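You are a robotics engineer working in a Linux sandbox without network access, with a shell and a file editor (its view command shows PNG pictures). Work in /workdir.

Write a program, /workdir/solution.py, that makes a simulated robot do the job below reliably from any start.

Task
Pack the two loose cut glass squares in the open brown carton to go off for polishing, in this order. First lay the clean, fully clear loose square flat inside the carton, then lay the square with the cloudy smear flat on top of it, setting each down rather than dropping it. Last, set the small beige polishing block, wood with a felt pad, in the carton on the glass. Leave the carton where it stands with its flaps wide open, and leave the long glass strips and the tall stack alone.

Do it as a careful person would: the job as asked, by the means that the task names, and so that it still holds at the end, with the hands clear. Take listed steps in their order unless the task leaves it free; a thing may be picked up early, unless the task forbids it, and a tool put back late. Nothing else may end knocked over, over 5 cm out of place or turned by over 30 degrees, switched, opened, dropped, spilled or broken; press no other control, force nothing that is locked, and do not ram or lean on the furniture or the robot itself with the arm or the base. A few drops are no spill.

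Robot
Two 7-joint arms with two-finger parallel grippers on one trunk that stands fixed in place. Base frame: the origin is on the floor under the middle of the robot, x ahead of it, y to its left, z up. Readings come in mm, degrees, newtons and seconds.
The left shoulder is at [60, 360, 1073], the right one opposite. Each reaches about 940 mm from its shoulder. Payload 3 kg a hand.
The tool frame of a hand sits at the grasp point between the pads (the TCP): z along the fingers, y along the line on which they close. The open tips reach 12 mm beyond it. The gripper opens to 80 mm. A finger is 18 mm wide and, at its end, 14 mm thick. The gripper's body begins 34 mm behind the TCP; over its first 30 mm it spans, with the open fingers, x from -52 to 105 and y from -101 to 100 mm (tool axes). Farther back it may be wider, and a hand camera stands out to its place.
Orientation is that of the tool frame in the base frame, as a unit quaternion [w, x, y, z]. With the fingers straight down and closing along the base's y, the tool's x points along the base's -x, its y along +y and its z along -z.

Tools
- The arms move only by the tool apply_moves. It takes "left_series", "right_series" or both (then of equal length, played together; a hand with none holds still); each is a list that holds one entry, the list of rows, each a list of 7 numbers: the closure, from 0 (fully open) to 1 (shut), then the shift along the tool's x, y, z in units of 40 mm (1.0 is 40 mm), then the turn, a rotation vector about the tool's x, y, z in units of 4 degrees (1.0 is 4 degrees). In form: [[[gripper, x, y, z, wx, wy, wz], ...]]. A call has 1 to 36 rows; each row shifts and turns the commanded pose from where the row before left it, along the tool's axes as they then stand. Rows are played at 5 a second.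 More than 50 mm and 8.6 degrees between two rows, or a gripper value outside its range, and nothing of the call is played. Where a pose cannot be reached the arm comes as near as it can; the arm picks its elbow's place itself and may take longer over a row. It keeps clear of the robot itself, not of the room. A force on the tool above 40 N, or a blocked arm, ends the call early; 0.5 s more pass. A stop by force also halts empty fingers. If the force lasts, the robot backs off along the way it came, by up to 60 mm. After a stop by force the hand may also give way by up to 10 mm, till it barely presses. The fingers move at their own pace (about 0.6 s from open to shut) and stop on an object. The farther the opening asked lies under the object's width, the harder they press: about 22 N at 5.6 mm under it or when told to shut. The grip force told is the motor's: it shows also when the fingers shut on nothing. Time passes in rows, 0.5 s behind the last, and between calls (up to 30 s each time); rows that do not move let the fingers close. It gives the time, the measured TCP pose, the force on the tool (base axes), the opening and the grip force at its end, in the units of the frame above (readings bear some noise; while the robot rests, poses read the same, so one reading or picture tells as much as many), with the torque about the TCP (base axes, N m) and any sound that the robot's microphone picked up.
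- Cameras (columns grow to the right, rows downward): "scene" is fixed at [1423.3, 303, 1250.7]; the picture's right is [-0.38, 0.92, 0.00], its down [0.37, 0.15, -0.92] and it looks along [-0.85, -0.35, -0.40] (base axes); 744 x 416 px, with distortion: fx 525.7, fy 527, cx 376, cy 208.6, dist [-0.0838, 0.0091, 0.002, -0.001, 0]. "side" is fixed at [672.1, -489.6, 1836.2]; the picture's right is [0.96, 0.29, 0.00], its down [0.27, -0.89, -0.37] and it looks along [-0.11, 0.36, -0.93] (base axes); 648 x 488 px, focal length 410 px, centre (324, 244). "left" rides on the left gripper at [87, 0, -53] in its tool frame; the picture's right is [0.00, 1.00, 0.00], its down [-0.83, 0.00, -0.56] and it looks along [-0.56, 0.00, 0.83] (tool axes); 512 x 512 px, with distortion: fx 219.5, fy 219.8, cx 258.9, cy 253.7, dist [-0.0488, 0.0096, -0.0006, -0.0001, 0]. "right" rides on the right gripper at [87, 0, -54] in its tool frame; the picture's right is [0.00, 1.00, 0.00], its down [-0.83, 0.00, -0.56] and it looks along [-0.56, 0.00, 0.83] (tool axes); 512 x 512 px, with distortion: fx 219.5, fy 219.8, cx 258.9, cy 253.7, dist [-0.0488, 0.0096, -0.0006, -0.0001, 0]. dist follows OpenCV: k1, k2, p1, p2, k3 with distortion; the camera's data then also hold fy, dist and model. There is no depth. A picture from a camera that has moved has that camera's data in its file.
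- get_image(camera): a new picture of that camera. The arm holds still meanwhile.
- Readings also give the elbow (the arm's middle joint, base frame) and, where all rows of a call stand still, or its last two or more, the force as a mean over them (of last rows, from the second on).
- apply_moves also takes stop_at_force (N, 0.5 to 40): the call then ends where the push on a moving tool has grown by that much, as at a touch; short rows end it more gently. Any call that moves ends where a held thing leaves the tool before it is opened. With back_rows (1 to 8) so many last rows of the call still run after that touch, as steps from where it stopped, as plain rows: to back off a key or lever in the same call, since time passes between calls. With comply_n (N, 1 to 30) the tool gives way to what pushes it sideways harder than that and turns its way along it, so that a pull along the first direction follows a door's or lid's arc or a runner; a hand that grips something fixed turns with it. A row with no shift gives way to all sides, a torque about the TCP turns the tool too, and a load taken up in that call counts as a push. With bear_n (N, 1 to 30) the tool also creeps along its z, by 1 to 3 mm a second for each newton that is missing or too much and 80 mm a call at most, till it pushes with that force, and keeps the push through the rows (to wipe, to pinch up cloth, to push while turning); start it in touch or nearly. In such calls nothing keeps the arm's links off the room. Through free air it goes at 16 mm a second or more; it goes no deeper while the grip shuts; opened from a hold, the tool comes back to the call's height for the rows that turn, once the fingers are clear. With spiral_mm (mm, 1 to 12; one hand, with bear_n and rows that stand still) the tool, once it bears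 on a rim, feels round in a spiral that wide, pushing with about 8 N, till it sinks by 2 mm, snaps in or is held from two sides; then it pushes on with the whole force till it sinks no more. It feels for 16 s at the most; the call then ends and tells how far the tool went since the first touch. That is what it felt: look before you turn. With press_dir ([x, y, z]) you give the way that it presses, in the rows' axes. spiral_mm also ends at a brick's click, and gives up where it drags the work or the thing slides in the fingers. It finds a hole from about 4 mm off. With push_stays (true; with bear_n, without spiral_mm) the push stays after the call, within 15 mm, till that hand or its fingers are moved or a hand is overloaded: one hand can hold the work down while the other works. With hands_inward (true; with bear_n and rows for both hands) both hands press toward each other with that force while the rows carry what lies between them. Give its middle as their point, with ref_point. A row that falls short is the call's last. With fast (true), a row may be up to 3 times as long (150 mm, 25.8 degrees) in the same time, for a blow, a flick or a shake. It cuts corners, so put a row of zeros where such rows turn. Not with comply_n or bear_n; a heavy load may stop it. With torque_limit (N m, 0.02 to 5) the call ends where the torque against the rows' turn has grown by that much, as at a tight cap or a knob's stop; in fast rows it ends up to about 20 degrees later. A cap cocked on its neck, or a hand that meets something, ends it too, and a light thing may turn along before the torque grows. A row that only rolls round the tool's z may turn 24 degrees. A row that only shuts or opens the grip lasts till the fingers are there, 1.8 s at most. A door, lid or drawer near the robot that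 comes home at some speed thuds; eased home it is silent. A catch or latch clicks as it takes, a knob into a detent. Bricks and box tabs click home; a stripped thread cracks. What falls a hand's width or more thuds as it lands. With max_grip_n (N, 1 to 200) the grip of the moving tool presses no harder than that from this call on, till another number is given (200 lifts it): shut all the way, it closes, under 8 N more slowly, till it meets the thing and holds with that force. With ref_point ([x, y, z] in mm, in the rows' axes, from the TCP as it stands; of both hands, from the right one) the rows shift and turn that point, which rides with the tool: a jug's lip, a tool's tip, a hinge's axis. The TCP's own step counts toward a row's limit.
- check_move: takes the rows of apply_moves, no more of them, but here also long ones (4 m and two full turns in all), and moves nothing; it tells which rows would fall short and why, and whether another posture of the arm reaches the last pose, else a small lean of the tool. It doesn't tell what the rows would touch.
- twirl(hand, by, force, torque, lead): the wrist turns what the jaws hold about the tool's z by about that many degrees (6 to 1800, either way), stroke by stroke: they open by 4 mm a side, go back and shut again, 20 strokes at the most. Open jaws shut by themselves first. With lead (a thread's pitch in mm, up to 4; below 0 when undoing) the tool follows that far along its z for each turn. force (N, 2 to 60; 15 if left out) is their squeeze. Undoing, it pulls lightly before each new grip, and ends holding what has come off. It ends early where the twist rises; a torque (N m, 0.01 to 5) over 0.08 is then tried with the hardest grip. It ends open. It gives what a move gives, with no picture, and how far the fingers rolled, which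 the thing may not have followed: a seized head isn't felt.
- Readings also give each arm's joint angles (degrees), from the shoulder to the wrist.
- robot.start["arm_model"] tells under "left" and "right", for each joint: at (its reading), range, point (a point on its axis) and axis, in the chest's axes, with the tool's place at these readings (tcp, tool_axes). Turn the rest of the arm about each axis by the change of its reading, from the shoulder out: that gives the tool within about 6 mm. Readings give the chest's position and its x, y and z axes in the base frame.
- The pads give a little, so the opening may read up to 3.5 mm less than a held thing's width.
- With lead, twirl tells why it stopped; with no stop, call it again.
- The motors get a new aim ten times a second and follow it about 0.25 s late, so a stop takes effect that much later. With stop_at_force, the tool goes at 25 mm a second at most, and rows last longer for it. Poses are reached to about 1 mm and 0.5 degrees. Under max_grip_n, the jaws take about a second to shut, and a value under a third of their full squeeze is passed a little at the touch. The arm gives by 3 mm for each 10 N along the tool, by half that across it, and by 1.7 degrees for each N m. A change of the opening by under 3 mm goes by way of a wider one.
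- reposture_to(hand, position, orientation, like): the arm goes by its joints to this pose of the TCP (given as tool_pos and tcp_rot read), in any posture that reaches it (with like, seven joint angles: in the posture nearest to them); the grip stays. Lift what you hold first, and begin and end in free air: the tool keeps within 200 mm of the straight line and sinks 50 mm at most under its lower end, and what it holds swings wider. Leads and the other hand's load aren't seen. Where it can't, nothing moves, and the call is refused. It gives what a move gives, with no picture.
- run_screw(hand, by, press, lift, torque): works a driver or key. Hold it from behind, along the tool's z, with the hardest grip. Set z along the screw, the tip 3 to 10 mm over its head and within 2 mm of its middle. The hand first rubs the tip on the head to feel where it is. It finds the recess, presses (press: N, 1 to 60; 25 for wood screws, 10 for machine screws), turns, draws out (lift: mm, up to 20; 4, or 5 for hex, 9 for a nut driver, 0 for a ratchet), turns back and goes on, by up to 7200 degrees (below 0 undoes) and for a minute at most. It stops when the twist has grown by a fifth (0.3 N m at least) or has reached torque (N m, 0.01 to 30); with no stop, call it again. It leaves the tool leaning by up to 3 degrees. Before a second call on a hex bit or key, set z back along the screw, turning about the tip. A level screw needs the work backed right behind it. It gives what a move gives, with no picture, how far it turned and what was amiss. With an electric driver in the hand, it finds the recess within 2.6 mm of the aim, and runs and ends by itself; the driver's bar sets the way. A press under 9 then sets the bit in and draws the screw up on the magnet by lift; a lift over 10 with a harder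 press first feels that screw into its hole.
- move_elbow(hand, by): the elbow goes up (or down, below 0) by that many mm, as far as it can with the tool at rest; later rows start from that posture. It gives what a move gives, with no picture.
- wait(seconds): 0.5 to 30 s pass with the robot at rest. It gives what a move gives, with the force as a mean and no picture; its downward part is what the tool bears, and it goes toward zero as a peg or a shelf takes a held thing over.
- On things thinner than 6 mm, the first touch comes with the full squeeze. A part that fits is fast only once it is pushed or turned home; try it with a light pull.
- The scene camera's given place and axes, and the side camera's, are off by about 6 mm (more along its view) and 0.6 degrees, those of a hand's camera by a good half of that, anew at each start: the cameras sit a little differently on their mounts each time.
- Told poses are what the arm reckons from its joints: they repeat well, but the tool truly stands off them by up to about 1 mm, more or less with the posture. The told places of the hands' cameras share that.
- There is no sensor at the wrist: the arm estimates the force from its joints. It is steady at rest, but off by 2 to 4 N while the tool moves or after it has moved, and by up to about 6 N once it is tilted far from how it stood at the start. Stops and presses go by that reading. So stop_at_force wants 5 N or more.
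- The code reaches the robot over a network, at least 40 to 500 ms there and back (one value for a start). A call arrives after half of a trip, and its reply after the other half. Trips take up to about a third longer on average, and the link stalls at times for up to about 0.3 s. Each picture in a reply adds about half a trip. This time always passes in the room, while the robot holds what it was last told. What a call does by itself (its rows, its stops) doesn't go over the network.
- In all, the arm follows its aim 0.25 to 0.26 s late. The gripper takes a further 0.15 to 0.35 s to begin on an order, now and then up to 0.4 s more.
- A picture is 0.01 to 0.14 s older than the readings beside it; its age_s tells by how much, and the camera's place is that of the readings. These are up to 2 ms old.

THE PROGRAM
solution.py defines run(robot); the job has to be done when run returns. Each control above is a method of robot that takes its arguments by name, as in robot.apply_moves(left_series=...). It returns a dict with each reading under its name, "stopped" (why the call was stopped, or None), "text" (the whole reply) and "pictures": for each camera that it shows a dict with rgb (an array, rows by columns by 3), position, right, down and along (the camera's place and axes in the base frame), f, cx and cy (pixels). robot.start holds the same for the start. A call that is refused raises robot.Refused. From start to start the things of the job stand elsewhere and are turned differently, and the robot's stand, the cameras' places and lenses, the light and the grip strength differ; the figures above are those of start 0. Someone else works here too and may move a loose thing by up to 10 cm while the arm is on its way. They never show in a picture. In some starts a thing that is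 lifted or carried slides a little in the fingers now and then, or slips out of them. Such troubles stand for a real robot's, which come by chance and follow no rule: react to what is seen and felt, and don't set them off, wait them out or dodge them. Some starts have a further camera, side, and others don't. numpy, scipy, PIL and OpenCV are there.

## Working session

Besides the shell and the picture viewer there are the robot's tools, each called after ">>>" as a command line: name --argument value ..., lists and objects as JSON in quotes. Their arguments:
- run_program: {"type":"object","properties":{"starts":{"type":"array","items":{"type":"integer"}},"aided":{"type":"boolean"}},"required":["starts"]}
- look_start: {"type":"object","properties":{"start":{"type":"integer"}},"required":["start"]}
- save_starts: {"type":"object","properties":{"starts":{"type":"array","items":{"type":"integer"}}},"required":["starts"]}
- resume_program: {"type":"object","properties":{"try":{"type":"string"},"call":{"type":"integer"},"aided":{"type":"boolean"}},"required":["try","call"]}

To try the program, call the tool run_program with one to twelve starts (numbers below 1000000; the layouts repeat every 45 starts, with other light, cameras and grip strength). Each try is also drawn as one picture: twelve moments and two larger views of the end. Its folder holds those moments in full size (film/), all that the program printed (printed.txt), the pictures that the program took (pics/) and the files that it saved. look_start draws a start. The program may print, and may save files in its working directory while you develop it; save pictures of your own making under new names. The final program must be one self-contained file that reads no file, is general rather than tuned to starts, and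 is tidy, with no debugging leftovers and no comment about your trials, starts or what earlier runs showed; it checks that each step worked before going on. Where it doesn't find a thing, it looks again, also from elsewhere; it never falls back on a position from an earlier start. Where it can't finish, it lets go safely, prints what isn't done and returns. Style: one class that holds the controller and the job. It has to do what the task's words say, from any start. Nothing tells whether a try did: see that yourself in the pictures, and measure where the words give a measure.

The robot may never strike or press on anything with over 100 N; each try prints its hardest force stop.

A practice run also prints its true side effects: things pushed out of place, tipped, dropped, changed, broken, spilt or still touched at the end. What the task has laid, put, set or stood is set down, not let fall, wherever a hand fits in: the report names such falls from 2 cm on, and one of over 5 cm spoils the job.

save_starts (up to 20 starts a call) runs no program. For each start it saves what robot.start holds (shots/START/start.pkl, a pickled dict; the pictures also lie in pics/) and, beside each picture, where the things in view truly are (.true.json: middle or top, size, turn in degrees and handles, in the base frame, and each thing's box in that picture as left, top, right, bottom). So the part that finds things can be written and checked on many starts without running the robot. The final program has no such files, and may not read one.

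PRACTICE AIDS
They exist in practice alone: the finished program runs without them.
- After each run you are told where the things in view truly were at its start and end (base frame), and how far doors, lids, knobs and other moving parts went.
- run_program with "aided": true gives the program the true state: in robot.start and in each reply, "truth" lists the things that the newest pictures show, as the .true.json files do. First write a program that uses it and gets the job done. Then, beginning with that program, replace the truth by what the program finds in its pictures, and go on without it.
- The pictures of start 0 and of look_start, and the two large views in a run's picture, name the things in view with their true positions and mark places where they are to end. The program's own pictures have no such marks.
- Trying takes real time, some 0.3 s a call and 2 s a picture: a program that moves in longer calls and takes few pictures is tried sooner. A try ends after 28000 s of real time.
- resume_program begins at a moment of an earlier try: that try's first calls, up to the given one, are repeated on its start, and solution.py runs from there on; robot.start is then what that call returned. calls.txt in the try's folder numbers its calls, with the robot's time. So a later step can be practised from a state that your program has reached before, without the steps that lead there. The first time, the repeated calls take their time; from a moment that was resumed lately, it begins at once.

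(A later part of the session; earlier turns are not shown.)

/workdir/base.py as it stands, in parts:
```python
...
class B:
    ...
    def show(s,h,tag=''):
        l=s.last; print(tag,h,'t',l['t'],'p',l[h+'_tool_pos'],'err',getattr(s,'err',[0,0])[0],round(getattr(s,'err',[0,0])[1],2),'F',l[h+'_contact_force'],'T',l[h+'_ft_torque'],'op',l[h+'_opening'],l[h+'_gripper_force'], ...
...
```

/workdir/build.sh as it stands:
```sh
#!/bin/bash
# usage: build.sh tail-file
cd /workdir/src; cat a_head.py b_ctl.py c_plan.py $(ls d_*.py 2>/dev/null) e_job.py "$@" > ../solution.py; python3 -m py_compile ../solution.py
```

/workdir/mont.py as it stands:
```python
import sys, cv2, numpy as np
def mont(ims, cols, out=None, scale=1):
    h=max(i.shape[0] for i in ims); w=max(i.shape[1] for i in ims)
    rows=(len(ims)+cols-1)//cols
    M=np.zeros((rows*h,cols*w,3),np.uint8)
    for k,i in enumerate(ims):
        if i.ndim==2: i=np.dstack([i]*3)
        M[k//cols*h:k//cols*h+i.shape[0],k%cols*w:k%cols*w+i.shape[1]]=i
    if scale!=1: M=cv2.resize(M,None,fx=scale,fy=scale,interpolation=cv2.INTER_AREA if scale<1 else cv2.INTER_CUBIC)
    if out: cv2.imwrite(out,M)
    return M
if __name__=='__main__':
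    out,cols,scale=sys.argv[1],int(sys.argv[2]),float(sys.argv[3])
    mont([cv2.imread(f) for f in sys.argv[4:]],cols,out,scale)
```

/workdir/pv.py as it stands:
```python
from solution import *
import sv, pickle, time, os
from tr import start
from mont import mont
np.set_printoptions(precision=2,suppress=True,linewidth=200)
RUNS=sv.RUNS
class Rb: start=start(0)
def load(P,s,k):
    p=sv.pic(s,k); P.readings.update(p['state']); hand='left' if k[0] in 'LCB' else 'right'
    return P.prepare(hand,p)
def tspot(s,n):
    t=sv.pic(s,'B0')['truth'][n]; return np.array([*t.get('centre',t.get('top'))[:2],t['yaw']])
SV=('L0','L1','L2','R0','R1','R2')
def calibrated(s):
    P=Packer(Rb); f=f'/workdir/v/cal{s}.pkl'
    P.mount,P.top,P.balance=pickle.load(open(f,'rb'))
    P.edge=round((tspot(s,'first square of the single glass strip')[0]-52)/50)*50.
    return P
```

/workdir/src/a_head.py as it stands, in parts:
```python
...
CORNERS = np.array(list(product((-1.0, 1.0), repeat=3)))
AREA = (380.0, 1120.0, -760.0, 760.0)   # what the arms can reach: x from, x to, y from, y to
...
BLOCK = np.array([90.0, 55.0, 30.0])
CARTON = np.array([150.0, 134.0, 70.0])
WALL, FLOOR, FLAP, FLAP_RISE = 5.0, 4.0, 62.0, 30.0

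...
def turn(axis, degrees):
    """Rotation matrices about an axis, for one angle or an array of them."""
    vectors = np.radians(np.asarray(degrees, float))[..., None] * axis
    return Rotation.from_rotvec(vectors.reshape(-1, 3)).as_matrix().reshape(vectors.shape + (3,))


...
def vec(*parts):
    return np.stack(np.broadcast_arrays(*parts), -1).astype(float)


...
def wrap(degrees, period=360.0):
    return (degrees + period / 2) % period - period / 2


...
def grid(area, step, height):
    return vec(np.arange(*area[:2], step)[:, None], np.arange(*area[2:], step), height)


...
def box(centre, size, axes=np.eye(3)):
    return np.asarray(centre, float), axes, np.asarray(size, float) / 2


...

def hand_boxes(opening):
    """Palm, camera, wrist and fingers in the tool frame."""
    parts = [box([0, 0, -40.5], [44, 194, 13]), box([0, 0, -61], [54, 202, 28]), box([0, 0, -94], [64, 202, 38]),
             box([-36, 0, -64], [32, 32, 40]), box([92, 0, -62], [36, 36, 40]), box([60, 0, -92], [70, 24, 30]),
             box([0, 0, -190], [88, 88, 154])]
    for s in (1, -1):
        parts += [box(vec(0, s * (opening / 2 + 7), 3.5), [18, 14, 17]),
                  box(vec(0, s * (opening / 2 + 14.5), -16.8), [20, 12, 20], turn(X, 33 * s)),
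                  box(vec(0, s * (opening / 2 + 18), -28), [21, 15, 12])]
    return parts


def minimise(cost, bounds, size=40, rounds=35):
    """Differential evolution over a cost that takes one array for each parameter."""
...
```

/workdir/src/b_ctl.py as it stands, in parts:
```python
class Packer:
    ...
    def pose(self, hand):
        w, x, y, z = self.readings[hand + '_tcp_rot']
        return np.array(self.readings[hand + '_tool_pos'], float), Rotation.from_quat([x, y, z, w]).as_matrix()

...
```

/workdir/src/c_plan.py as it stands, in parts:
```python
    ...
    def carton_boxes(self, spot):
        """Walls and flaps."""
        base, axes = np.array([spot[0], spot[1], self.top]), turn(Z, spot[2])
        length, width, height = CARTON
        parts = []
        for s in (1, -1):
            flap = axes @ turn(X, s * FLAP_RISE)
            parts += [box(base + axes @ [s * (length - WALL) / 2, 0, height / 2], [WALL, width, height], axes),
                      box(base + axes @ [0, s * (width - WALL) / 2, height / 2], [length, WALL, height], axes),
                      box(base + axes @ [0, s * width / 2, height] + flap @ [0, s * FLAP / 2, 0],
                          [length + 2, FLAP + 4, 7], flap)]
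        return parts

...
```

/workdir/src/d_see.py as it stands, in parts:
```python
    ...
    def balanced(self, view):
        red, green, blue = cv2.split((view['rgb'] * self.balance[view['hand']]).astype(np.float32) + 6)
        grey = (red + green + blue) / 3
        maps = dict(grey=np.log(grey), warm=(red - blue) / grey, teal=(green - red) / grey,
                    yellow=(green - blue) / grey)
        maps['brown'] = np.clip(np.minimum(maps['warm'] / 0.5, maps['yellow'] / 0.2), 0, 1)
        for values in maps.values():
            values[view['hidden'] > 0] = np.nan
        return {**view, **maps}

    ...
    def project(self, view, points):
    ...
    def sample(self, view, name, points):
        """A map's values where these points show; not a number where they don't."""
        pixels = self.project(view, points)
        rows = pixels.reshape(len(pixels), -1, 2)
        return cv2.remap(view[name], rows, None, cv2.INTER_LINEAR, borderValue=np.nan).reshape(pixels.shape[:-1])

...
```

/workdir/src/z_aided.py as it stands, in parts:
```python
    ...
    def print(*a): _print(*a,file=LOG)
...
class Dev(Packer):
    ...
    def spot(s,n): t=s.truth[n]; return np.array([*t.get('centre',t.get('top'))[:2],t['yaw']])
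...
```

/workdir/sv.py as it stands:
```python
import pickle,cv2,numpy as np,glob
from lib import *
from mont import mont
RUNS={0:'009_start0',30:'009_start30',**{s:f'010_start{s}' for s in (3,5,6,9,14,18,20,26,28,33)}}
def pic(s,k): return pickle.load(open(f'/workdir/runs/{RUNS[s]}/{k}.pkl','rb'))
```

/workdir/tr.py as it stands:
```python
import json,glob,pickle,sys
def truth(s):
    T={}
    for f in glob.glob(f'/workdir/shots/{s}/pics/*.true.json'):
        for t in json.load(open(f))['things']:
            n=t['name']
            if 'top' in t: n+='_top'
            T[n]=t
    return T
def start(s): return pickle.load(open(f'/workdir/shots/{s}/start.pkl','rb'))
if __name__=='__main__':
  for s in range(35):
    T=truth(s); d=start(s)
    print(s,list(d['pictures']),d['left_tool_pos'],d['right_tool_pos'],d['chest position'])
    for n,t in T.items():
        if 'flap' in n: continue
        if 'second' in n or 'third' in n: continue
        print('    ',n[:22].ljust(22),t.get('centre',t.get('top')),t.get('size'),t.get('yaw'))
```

View /workdir/v/a.png

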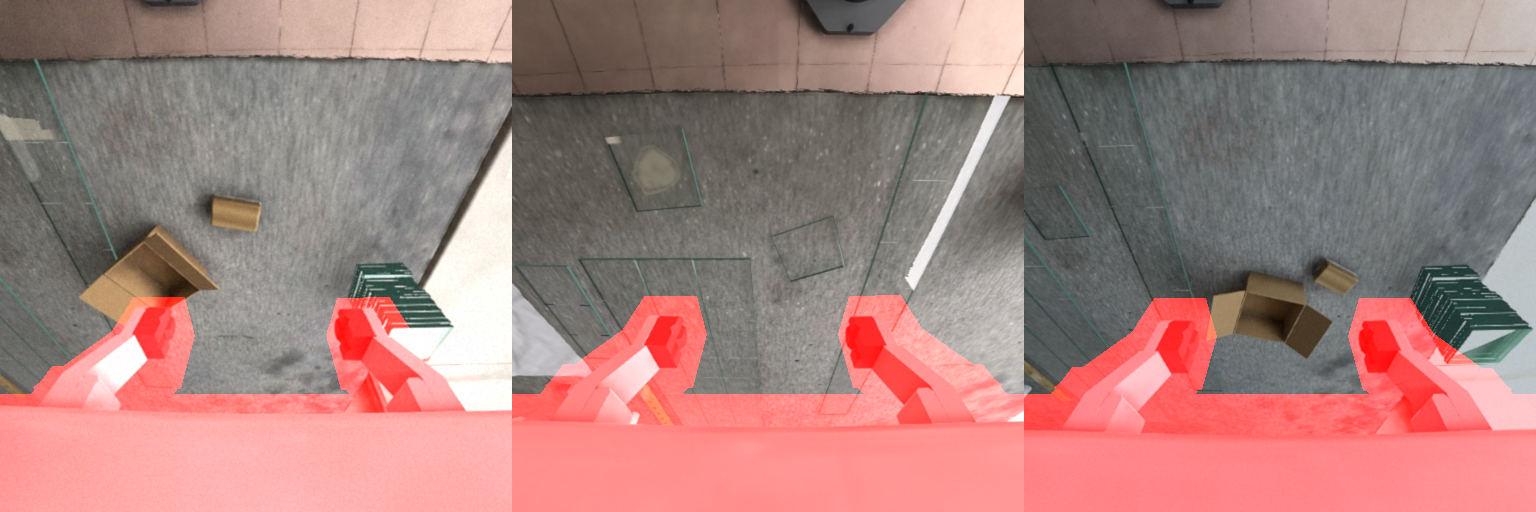

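```bash
cd /workdir && python3 - <<'EOF'
from pv import *
ims=[]
for s in RUNS:
    P=calibrated(s)
    for k in ('L1','R1'):
        v=load(P,s,k); p,R=P.pose(v['hand'])
        ys=np.r_[np.arange(-62,-34,0.2),np.arange(34,62,0.2)]; zs=np.arange(20,-14,-0.2)
        pts=p+vec(9,ys[None],zs[:,None])@R.T
        px=P.project(v,pts); im=cv2.remap(v['rgb'],px,None,cv2.INTER_CUBIC)[...,::-1].copy()
        im=(255*(im/255.)**0.6).astype(np.uint8)
        for y in (-54,-40,40,54): im[::4,np.abs(ys-y).argmin()]=(0,0,255)
        for z in (12,-5): im[np.abs(zs-z).argmin(),::4]=(0,0,255)
        cv2.putText(im,f'{s}{k}',(120,15),0,0.5,(0,255,255)); ims.append(im)
mont(ims,6,'v/a.png')
EOF
```

```text
(no output)
```

View /workdir/v/a.png

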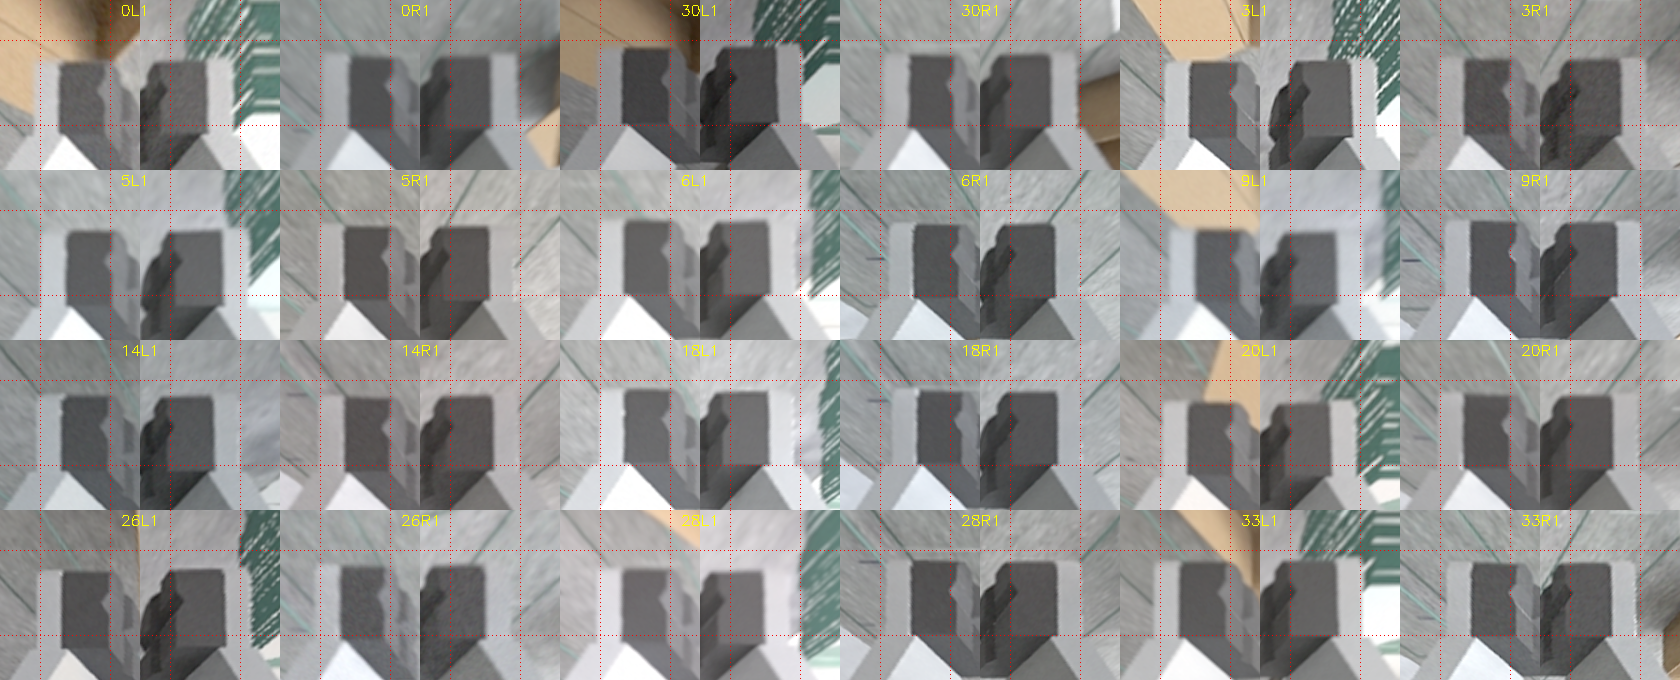

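```bash
cd /workdir && cat > src/d_see2.py <<'EOF'

    def contrast(self, views, name, parts, position, axes, reaches):
        """How sharply a map falls off across the edges of boxes at an array of poses, less what is missing inside."""
        inside, outside = (position[:, None] + points @ np.swapaxes(axes, 1, 2) for points in probes(parts, reaches))
        total = 0
        for view in views:
            within, beyond = self.sample(view, name, inside), self.sample(view, name, outside)
            total += np.nan_to_num(within - beyond).mean(-1) - 0.3 * np.nan_to_num(1 - within).mean(-1)
        return total / len(views)

    def fit_spot(self, views, name, parts, guess, spread):
        """The spot near a guess at which boxes match a map best, and the score of that match."""
        for reaches, spread in (([4, 10], spread), ([1, 2.5], [6, 6, 6])):
            score, guess = minimise(lambda x, y, yaw: -self.contrast(views, name, parts, vec(x, y, self.top), turn(Z, yaw), reaches),
                                    np.column_stack([guess - spread, guess + spread]), 30, 22)
        return guess, -score

    def densest(self, views, name, height, size):
        """The place on the table above which most views show most of a map."""
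        points = grid((self.edge + 20, *AREA[1:]), 5, self.top + height)
        layers = np.array([self.sample(view, name, points) for view in views])
        votes = (np.nan_to_num(layers) - 2 * np.nan_to_num(1 - layers)).sum(0)
        votes = cv2.GaussianBlur(np.maximum(votes, 0), None, size / 5)
        return np.r_[points.reshape(-1, 3)[votes.argmax(), :2], 0]

    def without(self, view, name, parts, spot):
        """The view with a map blanked where these boxes show."""
        values = view[name].copy()
        for centre, attitude, half in parts:
            corners = np.r_[spot[:2], self.top] + (centre + CORNERS * (half + 3) @ attitude.T) @ turn(Z, spot[2]).T
            cv2.fillConvexPoly(values, cv2.convexHull(self.project(view, corners).astype(np.int32)), np.nan)
        return {**view, name: values}
EOF
python3 - <<'EOF'
p='/workdir/src/a_head.py'; s=open(p).read()
s=s.replace("def hand_boxes(",'''def probes(parts, reaches):
    """Points just inside and just outside the edges of boxes."""
    inside, outside = [], []
    for (centre, axes, half), reach, axis in product(parts, reaches, np.eye(3, dtype=bool)):
        if half[axis] > 2:
            signs = CORNERS[CORNERS[:, axis][:, 0] > 0] * ~axis
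            edges = (signs + np.linspace(-0.85, 0.85, 6)[:, None, None] * axis) * half
            inside.append(centre + (edges - signs * np.minimum(reach, half)) @ axes.T)
            outside.append(centre + (edges + signs * np.minimum(reach, half)) @ axes.T)
    return np.reshape(inside, (-1, 3)), np.reshape(outside, (-1, 3))


def carton_shape(thickness=2.0):
    """The carton's body and its two flaps, from the middle of its base."""
    parts = [box([0, 0, CARTON[2] / 2], CARTON)]
    for s in (1, -1):
        flap = turn(X, s * FLAP_RISE)
        parts.append(box([0, s * CARTON[1] / 2, CARTON[2]] + flap @ [0, s * FLAP / 2, 0], [CARTON[0], FLAP, thickness], flap))
    return parts


def hand_boxes(''',1)
open(p,'w').write(s)
EOF
./build.sh z_none.py; cat >> pv.py <<'EOF'
def draw(P,v,parts,spot,scale=1,z=None):
    im=cv2.resize(v['rgb'][...,::-1],None,fx=scale,fy=scale,interpolation=cv2.INTER_CUBIC)
    for c,a,h in parts:
        pts=np.r_[spot[:2],P.top if z is None else z]+(c+CORNERS*h@a.T)@turn(Z,spot[2]).T
        for i,j in combinations(range(8),2):
            if (CORNERS[i]!=CORNERS[j]).sum()==1:
                for q in (P.project(v,np.linspace(pts[i],pts[j],14))+0.5)*scale-0.5:
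                    if 0<=q[0]<im.shape[1]-1 and 0<=q[1]<im.shape[0]-1: im[int(round(q[1])),int(round(q[0]))]=(255,0,255); im[int(round(q[1]))+1,int(round(q[0]))]=(255,255,0)
    return im
def crop(P,v,im,pt,r,scale):
    q=(P.project(v,np.array(pt,float))*scale).astype(int); im=cv2.copyMakeBorder(im,r,r,r,r,0); return im[q[1]:q[1]+2*r,q[0]:q[0]+2*r]
EOF
python3 - <<'EOF'
from pv import *
ims=[]
for s in (0,5):
    P=calibrated(s); c=tspot(s,'small carton_top')
    for k in ('C0','C1'):
        v=load(P,s,k); ims.append(crop(P,v,draw(P,v,carton_shape(),c,3),[*c[:2],860],400,3))
mont(ims,2,'v/a.png')
EOF
```

```text
(no output)
```

View /workdir/v/a.png

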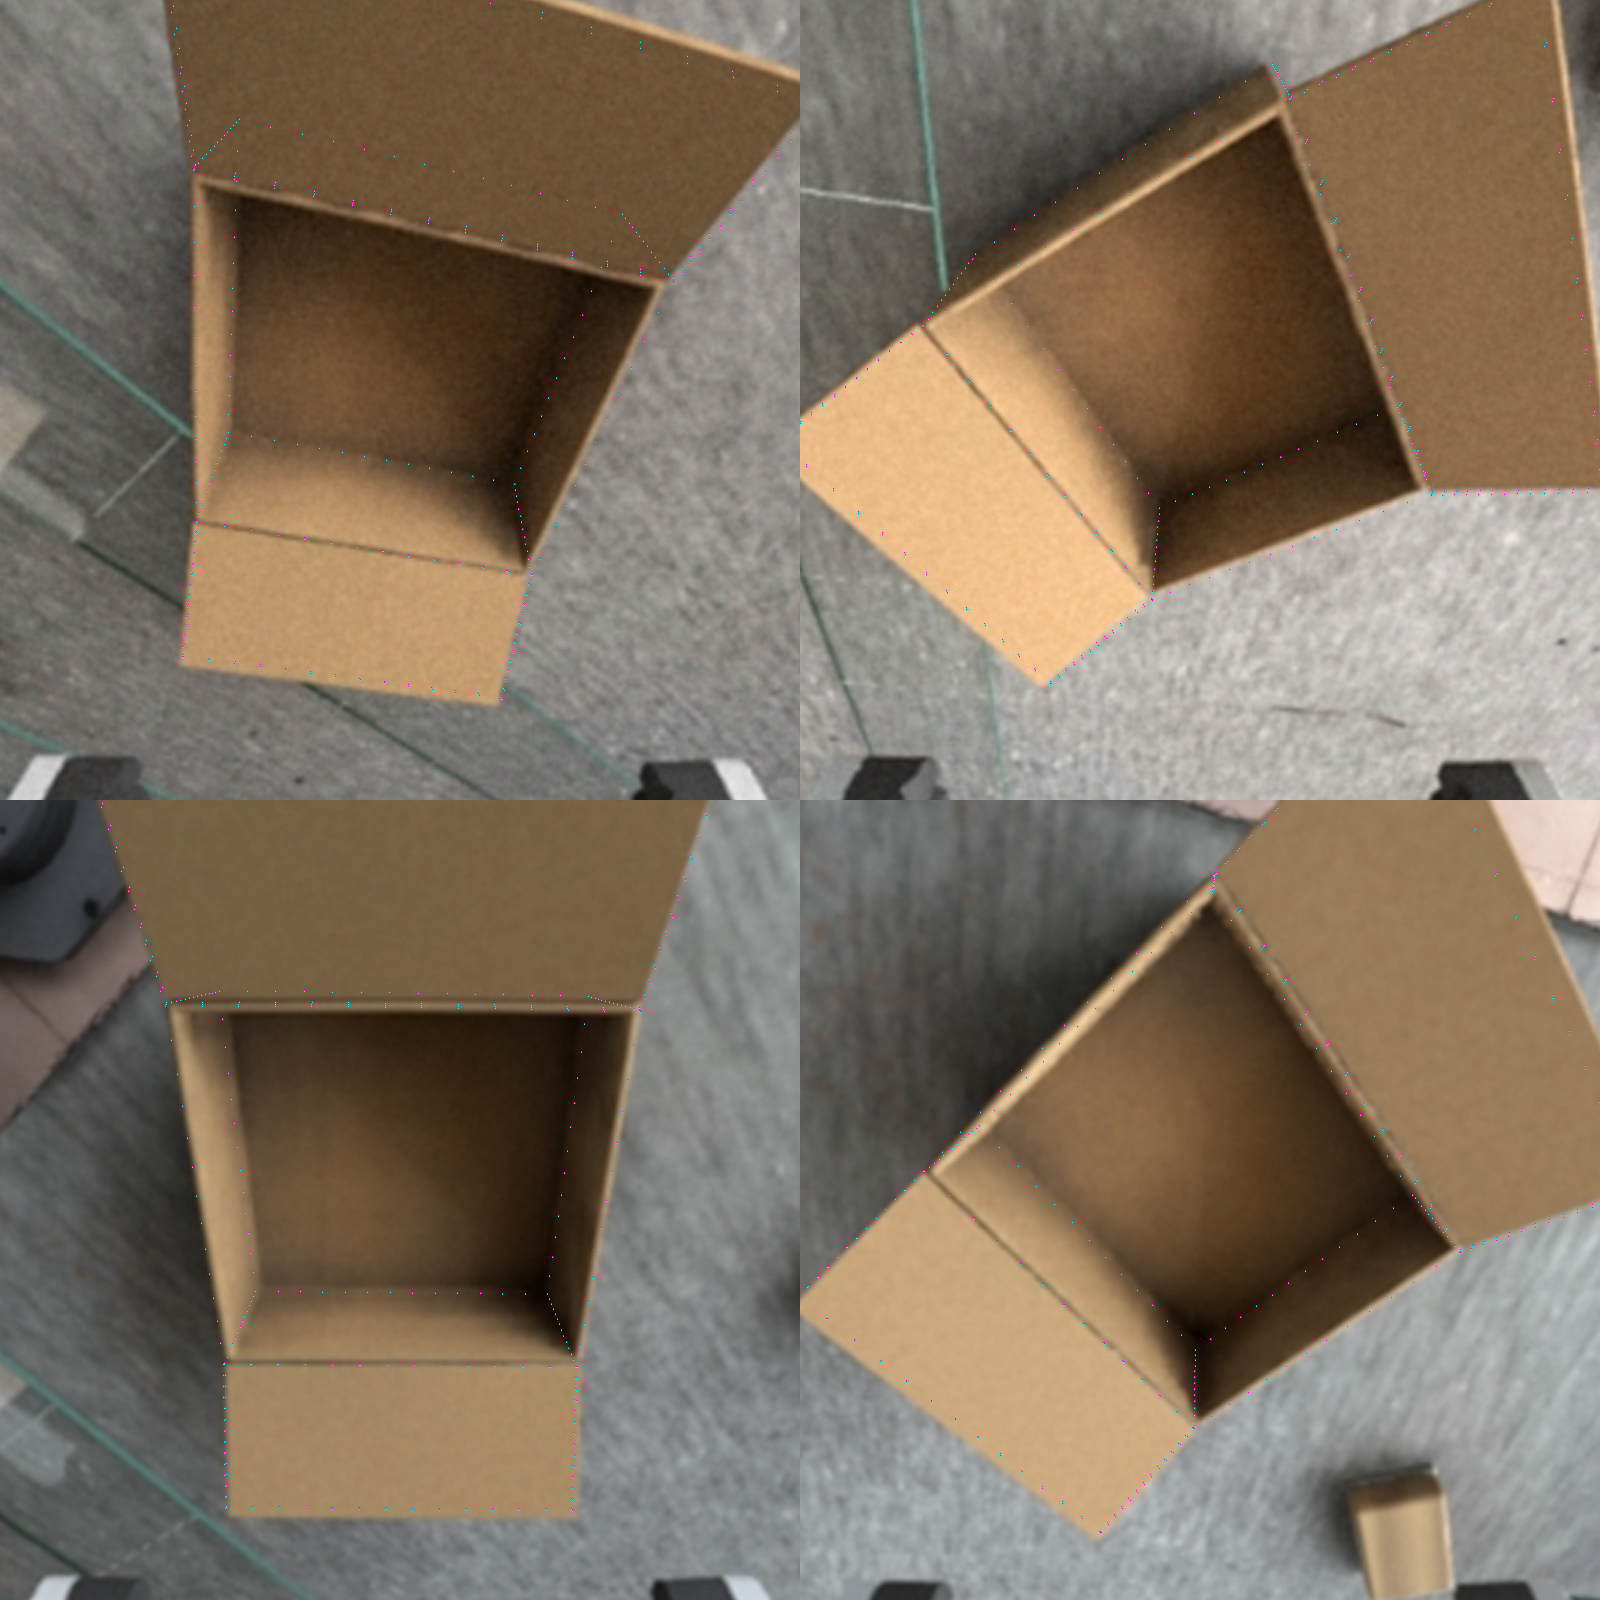

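```bash
cd /workdir && cat > p2.py <<'EOF'
from pv import *
from scipy.optimize import minimize
data=[]
for s in RUNS:
    P=calibrated(s); data.append((P,[load(P,s,k) for k in ('L0','L1','L2','C0','C1')],tspot(s,'small carton_top'),tspot(s,'felt polishing block'),load(P,s,'B0')))
def shape(L,W,H,fl,fw,th,dz,rise):
    parts=[box([0,0,H/2],[L,W,H])]
    for s in (1,-1):
        f=turn(X,s*rise); parts.append(box([0,s*67,70+dz]+f@[0,s*fl/2,0],[fw,fl,th],f))
    return parts
def cost(v):
    parts=shape(*v)
    return -np.mean([P.contrast(V,'brown',parts,np.r_[c[:2],800][None],turn(Z,c[2])[None],[0.7,1.5,2.5])[0] for P,V,c,b,B in data])
r=minimize(lambda v:cost([*v[:5],3.,*v[5:]]),[150,134,70,66,150,0,30],method='Powell',bounds=[(145,155),(130,138),(66,74),(60,72),(144,154),(-4,4),(26,34)]); print(r.x,r.fun)
def costb(v):
    parts=[box([0,0,(v[2]+v[3])/2],[v[0],v[1],v[3]-v[2]])]
    return -np.mean([P.contrast([P.without(w,'brown',carton_shape(),c) for w in V[:3]+[B]],'brown',parts,np.r_[b[:2],800][None],turn(Z,b[2])[None],[0.7,1.5,2.5])[0] for P,V,c,b,B in data])
r=minimize(costb,[90,55,5,30],method='Powell',bounds=[(80,95),(45,60),(0,10),(22,34)]); print(r.x,r.fun)
ims=[]
for P,V,c,b,B in data:
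    ims.append(crop(P,B,draw(P,B,[box([0,0,15],BLOCK)],b,3),[*b[:2],815],150,3))
    ims.append(crop(P,B,cv2.resize(np.dstack([np.nan_to_num(B['brown'])*255]*3).astype(np.uint8),None,fx=3,fy=3),[*b[:2],815],150,3))
mont(ims,6,'v/a.png')
EOF
python3 p2.py
```

```text
[150.09 130.05  68.25  66.16 149.22  -0.95  29.3 ] -0.17327328
[87.65 52.93  9.95 26.47] -0.24517941
```

View /workdir/v/a.png

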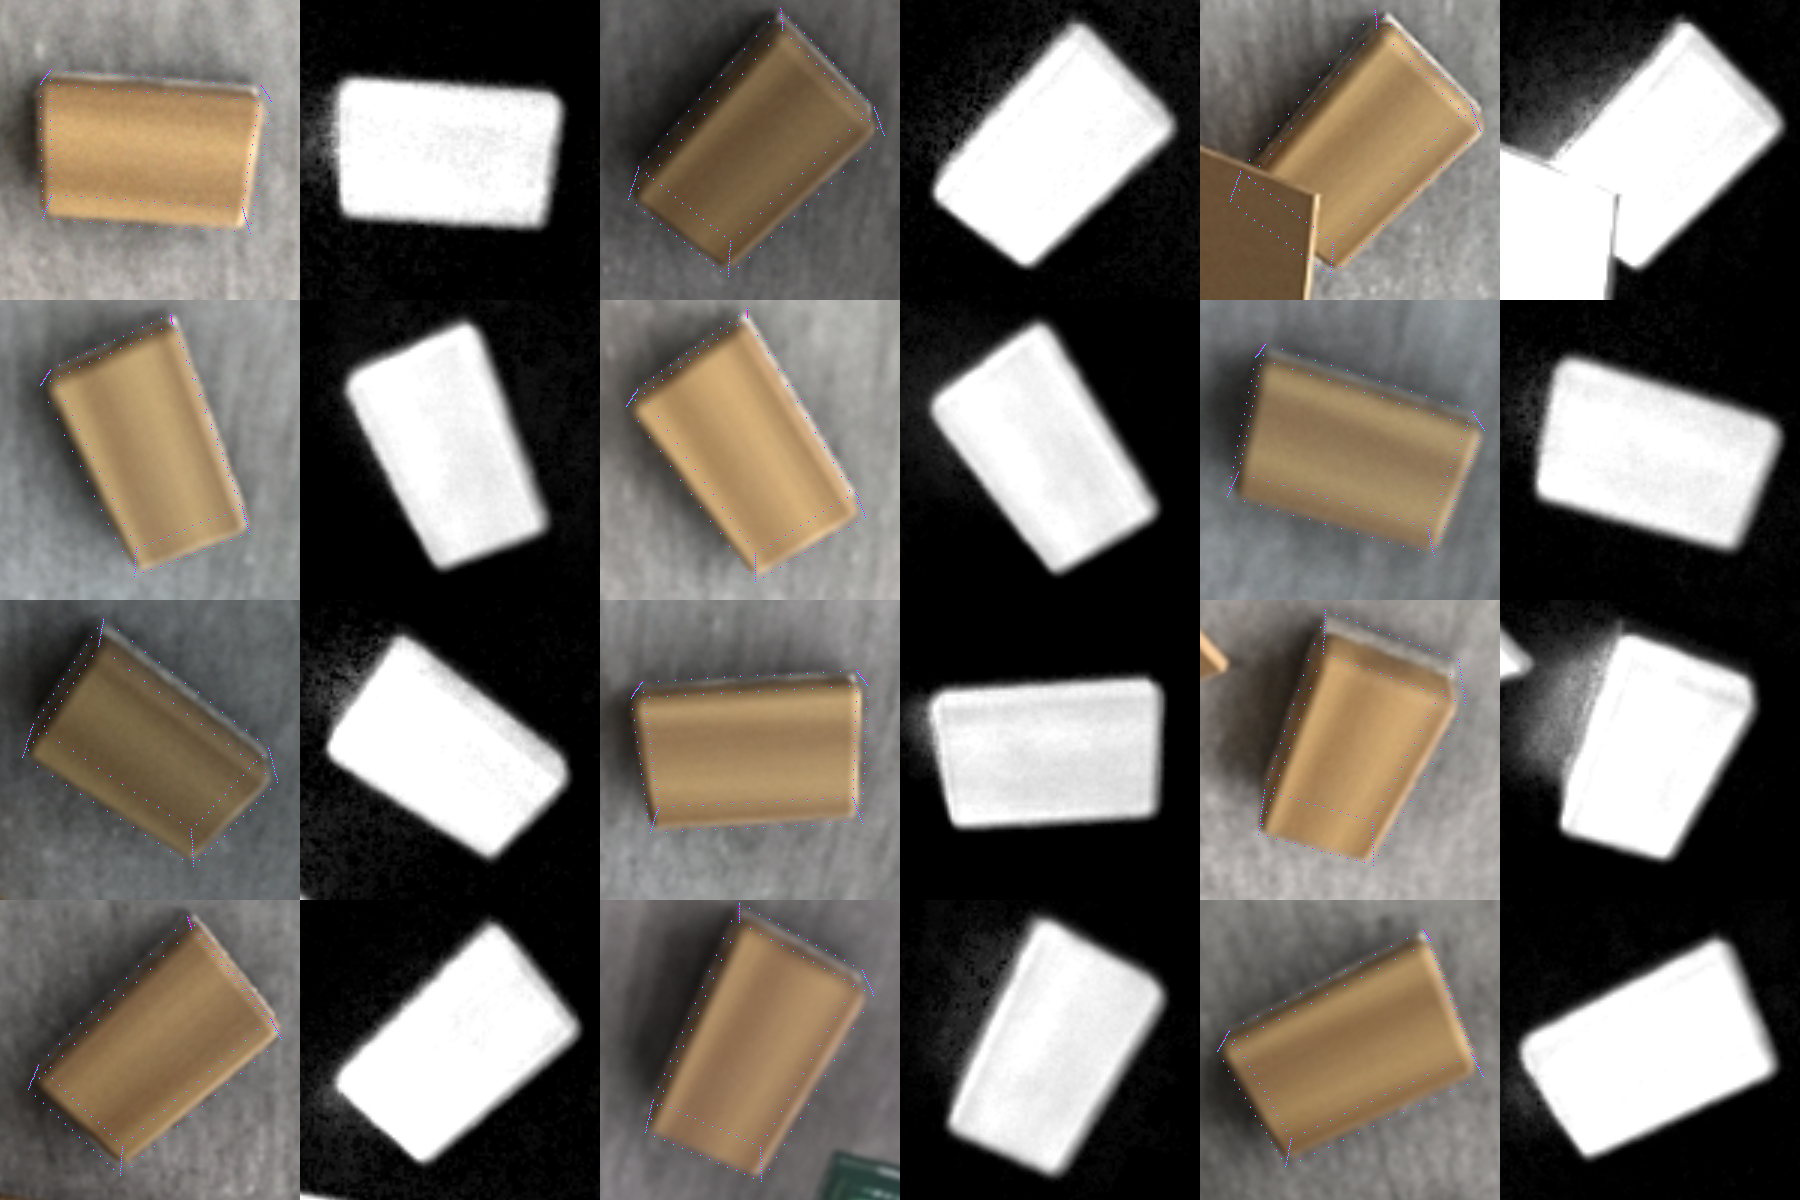

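```bash
cd /workdir && sed -i 's/WALL, FLOOR, FLAP, FLAP_RISE = 5.0, 4.0, 62.0, 30.0/WALL, FLOOR, FLAP, FLAP_RISE = 5.0, 4.0, 66.5, 30.0/' src/a_head.py && sed -i 's/\[length + 2, FLAP + 4, 7\]/[length + 1, FLAP + 1, 6]/' src/c_plan.py && python3 - <<'EOF'
p='/workdir/src/d_see.py'; s=open(p).read()
s=s.replace("""        maps['brown'] = np""","""        maps['green'] = np.clip(maps['teal'] / 0.25, 0, 1)
        maps['brown'] = np""")
open(p,'w').write(s)
EOF
./build.sh z_none.py; cat > p3.py <<'EOF'
from pv import *
WOOD=[box([0,0,17.5],[89,54,21])]; STACK=[box([0,0,88],[112,112,176])]
def err(a,b,per=180): d=a-b; d[2]=wrap(d[2],per); return d
for s in RUNS:
    P=calibrated(s); V=[load(P,s,k) for k in SV]; L=V[:3]; t=time.time()
    c=tspot(s,'small carton_top'); b=tspot(s,'felt polishing block'); ys=tspot(s,'first square of the single glass strip')[1]
    g=P.densest(L,'brown',70,45); cf,cs=P.fit_spot(L,'brown',carton_shape(),g,np.array([60,60,90]))
    W=[P.without(v,'brown',carton_shape(),cf) for v in L]
    gb=P.densest(W,'brown',22,15); bf,bs=P.fit_spot(W,'brown',WOOD,gb,np.array([40,40,90]))
    gs=P.densest(L,'green',60,30); sf,ss=P.fit_spot(L,'green',STACK,gs,np.array([60,60,45]))
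    t=time.time()-t
    c0,c0s=P.fit_spot([load(P,s,'C0')],'brown',carton_shape(),cf,np.array([20,20,15]))
    c1,c1s=P.fit_spot([load(P,s,'C1')],'brown',carton_shape(),cf,np.array([20,20,15]))
    b0,b0s=P.fit_spot([P.without(load(P,s,'B0'),'brown',carton_shape(),cf)],'brown',WOOD,bf,np.array([20,20,15]))
    f=lambda e,sc:'%5.1f %5.1f %4.1f (%.2f)'%(*e,sc)
    print('%2d %.1fs'%(s,t),'C',err(g,c)[:2].round(),f(err(cf,c),cs),f(err(c0,c),c0s),f(err(c1,c),c1s),'B',err(gb,b)[:2].round(),f(err(bf,b),bs),f(err(b0,b),b0s),'S',f(sf-[P.edge+425,ys+662,0],ss))
EOF
python3 p3.py
```

```text
 0 0.3s C [-18.  22.]  -0.7  -2.2  0.1 (0.15)  -1.6  -1.4 -0.1 (0.32)  -0.5  -2.4  0.0 (0.35) B [ 1. -7.]   0.6  -2.9  0.9 (0.30)   0.8  -2.6  0.1 (0.40) S  -3.2  -0.1  3.2 (0.12)
30 0.3s C [-29.  32.]  -1.3  -0.2  0.4 (0.17)  -1.4  -0.5  0.3 (0.30)  -1.2  -1.1  0.5 (0.34) B [-5. -4.]  -0.1  -1.5  1.1 (0.28)  -0.1  -0.9  0.3 (0.39) S  -5.7   1.5  2.4 (0.13)
 3 0.3s C [-4. 15.]   1.7   2.1  0.5 (0.15)   0.8   3.9 -0.0 (0.31)  -0.9   3.5 -0.0 (0.31) B [-9.  9.]   2.3   1.1 -0.1 (0.23)  -0.1   2.9 -0.7 (0.30) S  -1.6   7.1  2.2 (0.14)
 5 0.3s C [-21.  14.]  -0.9  -0.3  0.4 (0.23)  -1.5   1.3  0.4 (0.31)  -1.3   0.2  0.3 (0.32) B [-13.  -7.]   0.1   0.3  0.2 (0.25)   0.1   0.0 -0.5 (0.42) S  -4.7   4.4  3.5 (0.12)
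 6 0.3s C [ 2. 11.]  -0.2  -1.1  0.2 (0.18)  -0.3  -2.0 -0.2 (0.36)   0.2  -1.0 -0.1 (0.34) B [-8. -9.]   0.9  -2.1  0.4 (0.30)   1.0  -1.3  0.4 (0.40) S  -4.5   1.0  1.0 (0.09)
 9 0.3s C [-11.  11.]  -0.4  -1.0  0.5 (0.12)   1.2   1.8  0.1 (0.32)   0.4   1.1  0.1 (0.32) B [  2. -22.]   2.1   0.4 -0.1 (0.21)   1.6   0.8  0.3 (0.39) S  -1.1   4.0  0.2 (0.08)
14 0.3s C [-11.  -1.]  -0.8  -2.0  0.7 (0.14)  -1.3  -0.4  0.6 (0.34)  -0.9  -1.3  0.4 (0.33) B [ -5. -12.]   0.9  -1.6 -0.4 (0.25)   0.8  -1.4  0.4 (0.39) S  -5.6   2.5  0.2 (0.12)
18 0.3s C [3. 1.]  -0.2  -1.4  0.2 (0.22)   0.4  -2.3  0.1 (0.29)   0.1  -1.4  0.1 (0.27) B [  0. -29.]   0.4  -2.6 -0.2 (0.20)   1.0  -1.8  0.1 (0.38) S  -4.0  -0.8  3.5 (0.09)
20 0.3s C [-2.  2.]   0.5  -2.9 -0.1 (0.17)  -0.4  -1.5 -0.2 (0.27)   1.0  -1.2 -0.1 (0.34) B [ 6. -5.]   0.7  -2.8  0.5 (0.19)   2.5  -2.0  1.3 (0.37) S  -2.9   1.1  1.9 (0.10)
26 0.3s C [-1.  4.]  -1.9   0.8  0.4 (0.16)  -3.6   2.6 -0.1 (0.30)  -3.6   0.4 -0.1 (0.32) B [ 2. -6.]  -0.8   1.0 -0.9 (0.32)  -1.1   1.4 -0.1 (0.44) S  -7.4   5.4  3.0 (0.14)
28 0.3s C [11. 12.]  -0.4  -2.1  0.2 (0.14)   0.8  -0.6 -0.2 (0.33)   0.6  -0.8 -0.1 (0.29) B [-12. -19.]   1.8  -1.3  0.1 (0.15)   1.6  -0.7 -0.2 (0.38) S  -3.2   1.5  1.1 (0.07)
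33 0.3s C [ 1. 11.]  -0.3   0.3  0.9 (0.14)  -2.2  -0.9  0.5 (0.32)  -1.6  -1.5  0.5 (0.30) B [ 2. -2.]   0.7  -0.9  0.3 (0.33)  -0.2  -1.6  0.2 (0.45) S  -5.6   3.1  2.8 (0.11)
```

```bash
cd /workdir && cat > p4.py <<'EOF'
from pv import *
out=[];ims=[]
for s in RUNS:
    P=calibrated(s)
    for h in 'LR':
      rows=[]
      for k in '012':
        v=load(P,s,h+k); p,R=P.pose(v['hand']); v['g']=np.log(v['rgb'].mean(2).astype(np.float32)+6)
        def edge(base,d):
            t=np.arange(-4,4,0.05); pts=base[None]+t[:,None,None]*d
            g=P.sample(v,'g',p+pts@R.T).mean(1); d=g[20:]-g[:-20]; return t[10+d.argmax()],d.max()
        r=[]
        for sg in(-1,1):
            r+=edge(vec(9,sg*50,np.linspace(-3,6,10)),sg*Y)
        for sg in(-1,1):
            r+=edge(vec(9,sg*np.linspace(43,48,10),-6),-Z)
        for sg in(-1,1):
            r+=edge(vec(9,sg*np.linspace(43,48,10),9),Z)
        rows.append(r)
      rows=np.array(rows); print(s,h,rows[:,::2].mean(0),rows[:,::2].std(0),rows[:,1::2].min(0)); out.append(rows[:,::2].mean(0))
print(np.mean(out,0),np.std(out,0))
P=calibrated(6); v=load(P,6,'L1'); w=load(P,6,'L0')
mont([cv2.resize((255*(u['rgb'][290:410,110:410,::-1]/255.)**.6).astype(np.uint8),None,fx=5,fy=5,interpolation=cv2.INTER_CUBIC) for u in (v,w)],1,'v/a.png')
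EOF
python3 p4.py
```

```text
0 L [-0.05 -2.08  2.27  0.45 -1.12 -1.03] [0.31 0.6  1.6  1.13 0.37 0.31] [0.92 0.83 0.22 0.05 0.21 0.2 ]
0 R [-1.97 -1.58  0.85  2.23 -0.2  -0.33] [0.57 0.33 1.13 1.45 0.6  0.53] [0.79 0.75 0.24 0.11 0.16 0.36]
30 L [-0.68 -0.78  1.22  1.23  1.45  1.57] [0.66 0.42 1.92 2.06 0.04 0.08] [1.15 0.99 0.3  0.18 0.27 0.46]
30 R [-1.73 -1.85 -0.22  2.02  0.08 -0.17] [0.2  0.31 0.14 1.59 0.29 0.27] [0.91 0.82 0.26 0.15 0.23 0.42]
3 L [-1.58  2.3   1.55 -1.93 -1.13 -1.1 ] [0.74 0.61 0.47 1.74 0.63 0.44] [1.15 1.02 0.32 0.03 0.19 0.5 ]
3 R [-0.87  0.1   1.43  2.52 -0.6  -0.85] [0.24 0.69 0.81 1.32 0.11 0.29] [0.89 0.88 0.27 0.04 0.3  0.54]
5 L [-1.02  0.3   2.2   2.77 -1.55 -1.55] [0.55 0.36 0.9  0.97 0.39 0.39] [0.84 0.79 0.22 0.03 0.25 0.35]
5 R [-0.6  -2.05  0.57  1.98 -0.13 -0.02] [0.58 0.36 1.31 2.07 0.56 0.61] [0.95 0.92 0.25 0.06 0.39 0.44]
6 L [-0.8  -1.7   0.27 -0.03  0.95  0.82] [0.29 1.14 2.27 1.64 0.31 0.36] [0.93 0.77 0.24 0.01 0.23 0.19]
6 R [-2.88 -0.73  0.08  1.97 -0.3  -0.07] [0.37 0.38 0.26 1.34 0.32 0.48] [1.08 1.09 0.37 0.15 0.18 0.44]
9 L [-2.78 -0.53  0.4   2.35  0.18 -0.98] [0.69 0.72 0.19 1.56 1.57 0.31] [0.77 0.73 0.26 0.07 0.05 0.32]
9 R [-2.33 -0.6  -0.63  1.98  0.63  0.45] [0.35 0.47 0.02 1.83 0.08 0.11] [1.03 1.04 0.34 0.16 0.35 0.42]
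14 L [-0.2  -1.3   2.12  2.35 -0.1  -0.08] [0.62 0.16 1.37 1.56 0.37 0.14] [1.05 0.97 0.23 0.11 0.34 0.42]
14 R [-0.43 -1.38  0.48  1.88 -0.07  0.15] [0.56 0.27 1.   1.73 0.42 0.27] [0.9  0.92 0.27 0.14 0.24 0.45]
18 L [-1.1  -1.97 -0.18  0.97  1.13  0.87] [0.43 0.58 2.13 2.11 0.72 0.44] [0.99 0.92 0.25 0.11 0.23 0.27]
18 R [-3.   -0.73 -1.08  1.92  0.85  0.87] [0.24 0.22 0.14 2.13 0.15 0.45] [1.03 1.03 0.38 0.16 0.1  0.46]
20 L [-1.33 -1.92  1.68  1.4  -1.5  -1.57] [0.53 0.45 1.21 1.48 0.31 0.14] [0.94 0.9  0.24 0.01 0.2  0.28]
20 R [-0.77 -1.28 -0.12  2.03  0.22 -0.2 ] [0.17 0.69 0.77 1.97 0.49 0.53] [0.95 0.94 0.27 0.06 0.24 0.35]
26 L [-0.17  0.92  2.6   2.72 -1.17 -0.83] [0.82 0.06 0.72 0.83 0.21 0.41] [1.12 0.97 0.13 0.05 0.32 0.59]
26 R [-0.25 -2.42  1.23  0.83 -0.02  0.18] [0.25 0.42 1.36 1.76 0.28 0.24] [0.84 0.8  0.23 0.12 0.25 0.3 ]
28 L [-0.78 -2.9   1.13  1.25 -0.83 -1.05] [0.65 0.71 1.42 1.27 0.88 0.78] [0.85 0.75 0.25 0.04 0.15 0.15]
28 R [-2.17 -0.47 -0.92  1.97  0.92  0.87] [0.53 0.1  0.34 1.79 0.59 0.57] [1.07 1.08 0.31 0.19 0.38 0.44]
33 L [-0.33 -0.58  1.62  1.97  0.48  0.57] [0.86 0.59 1.36 1.69 0.38 0.3 ] [0.96 0.86 0.27 0.15 0.23 0.31]
33 R [-2.25 -1.73 -0.28  1.82  0.23  0.17] [0.45 0.53 0.18 1.61 0.3  0.14] [1.14 1.13 0.34 0.17 0.14 0.53]
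[-1.25 -1.04  0.76  1.61 -0.07 -0.14] [0.91 1.13 1.03 1.   0.82 0.82]
```

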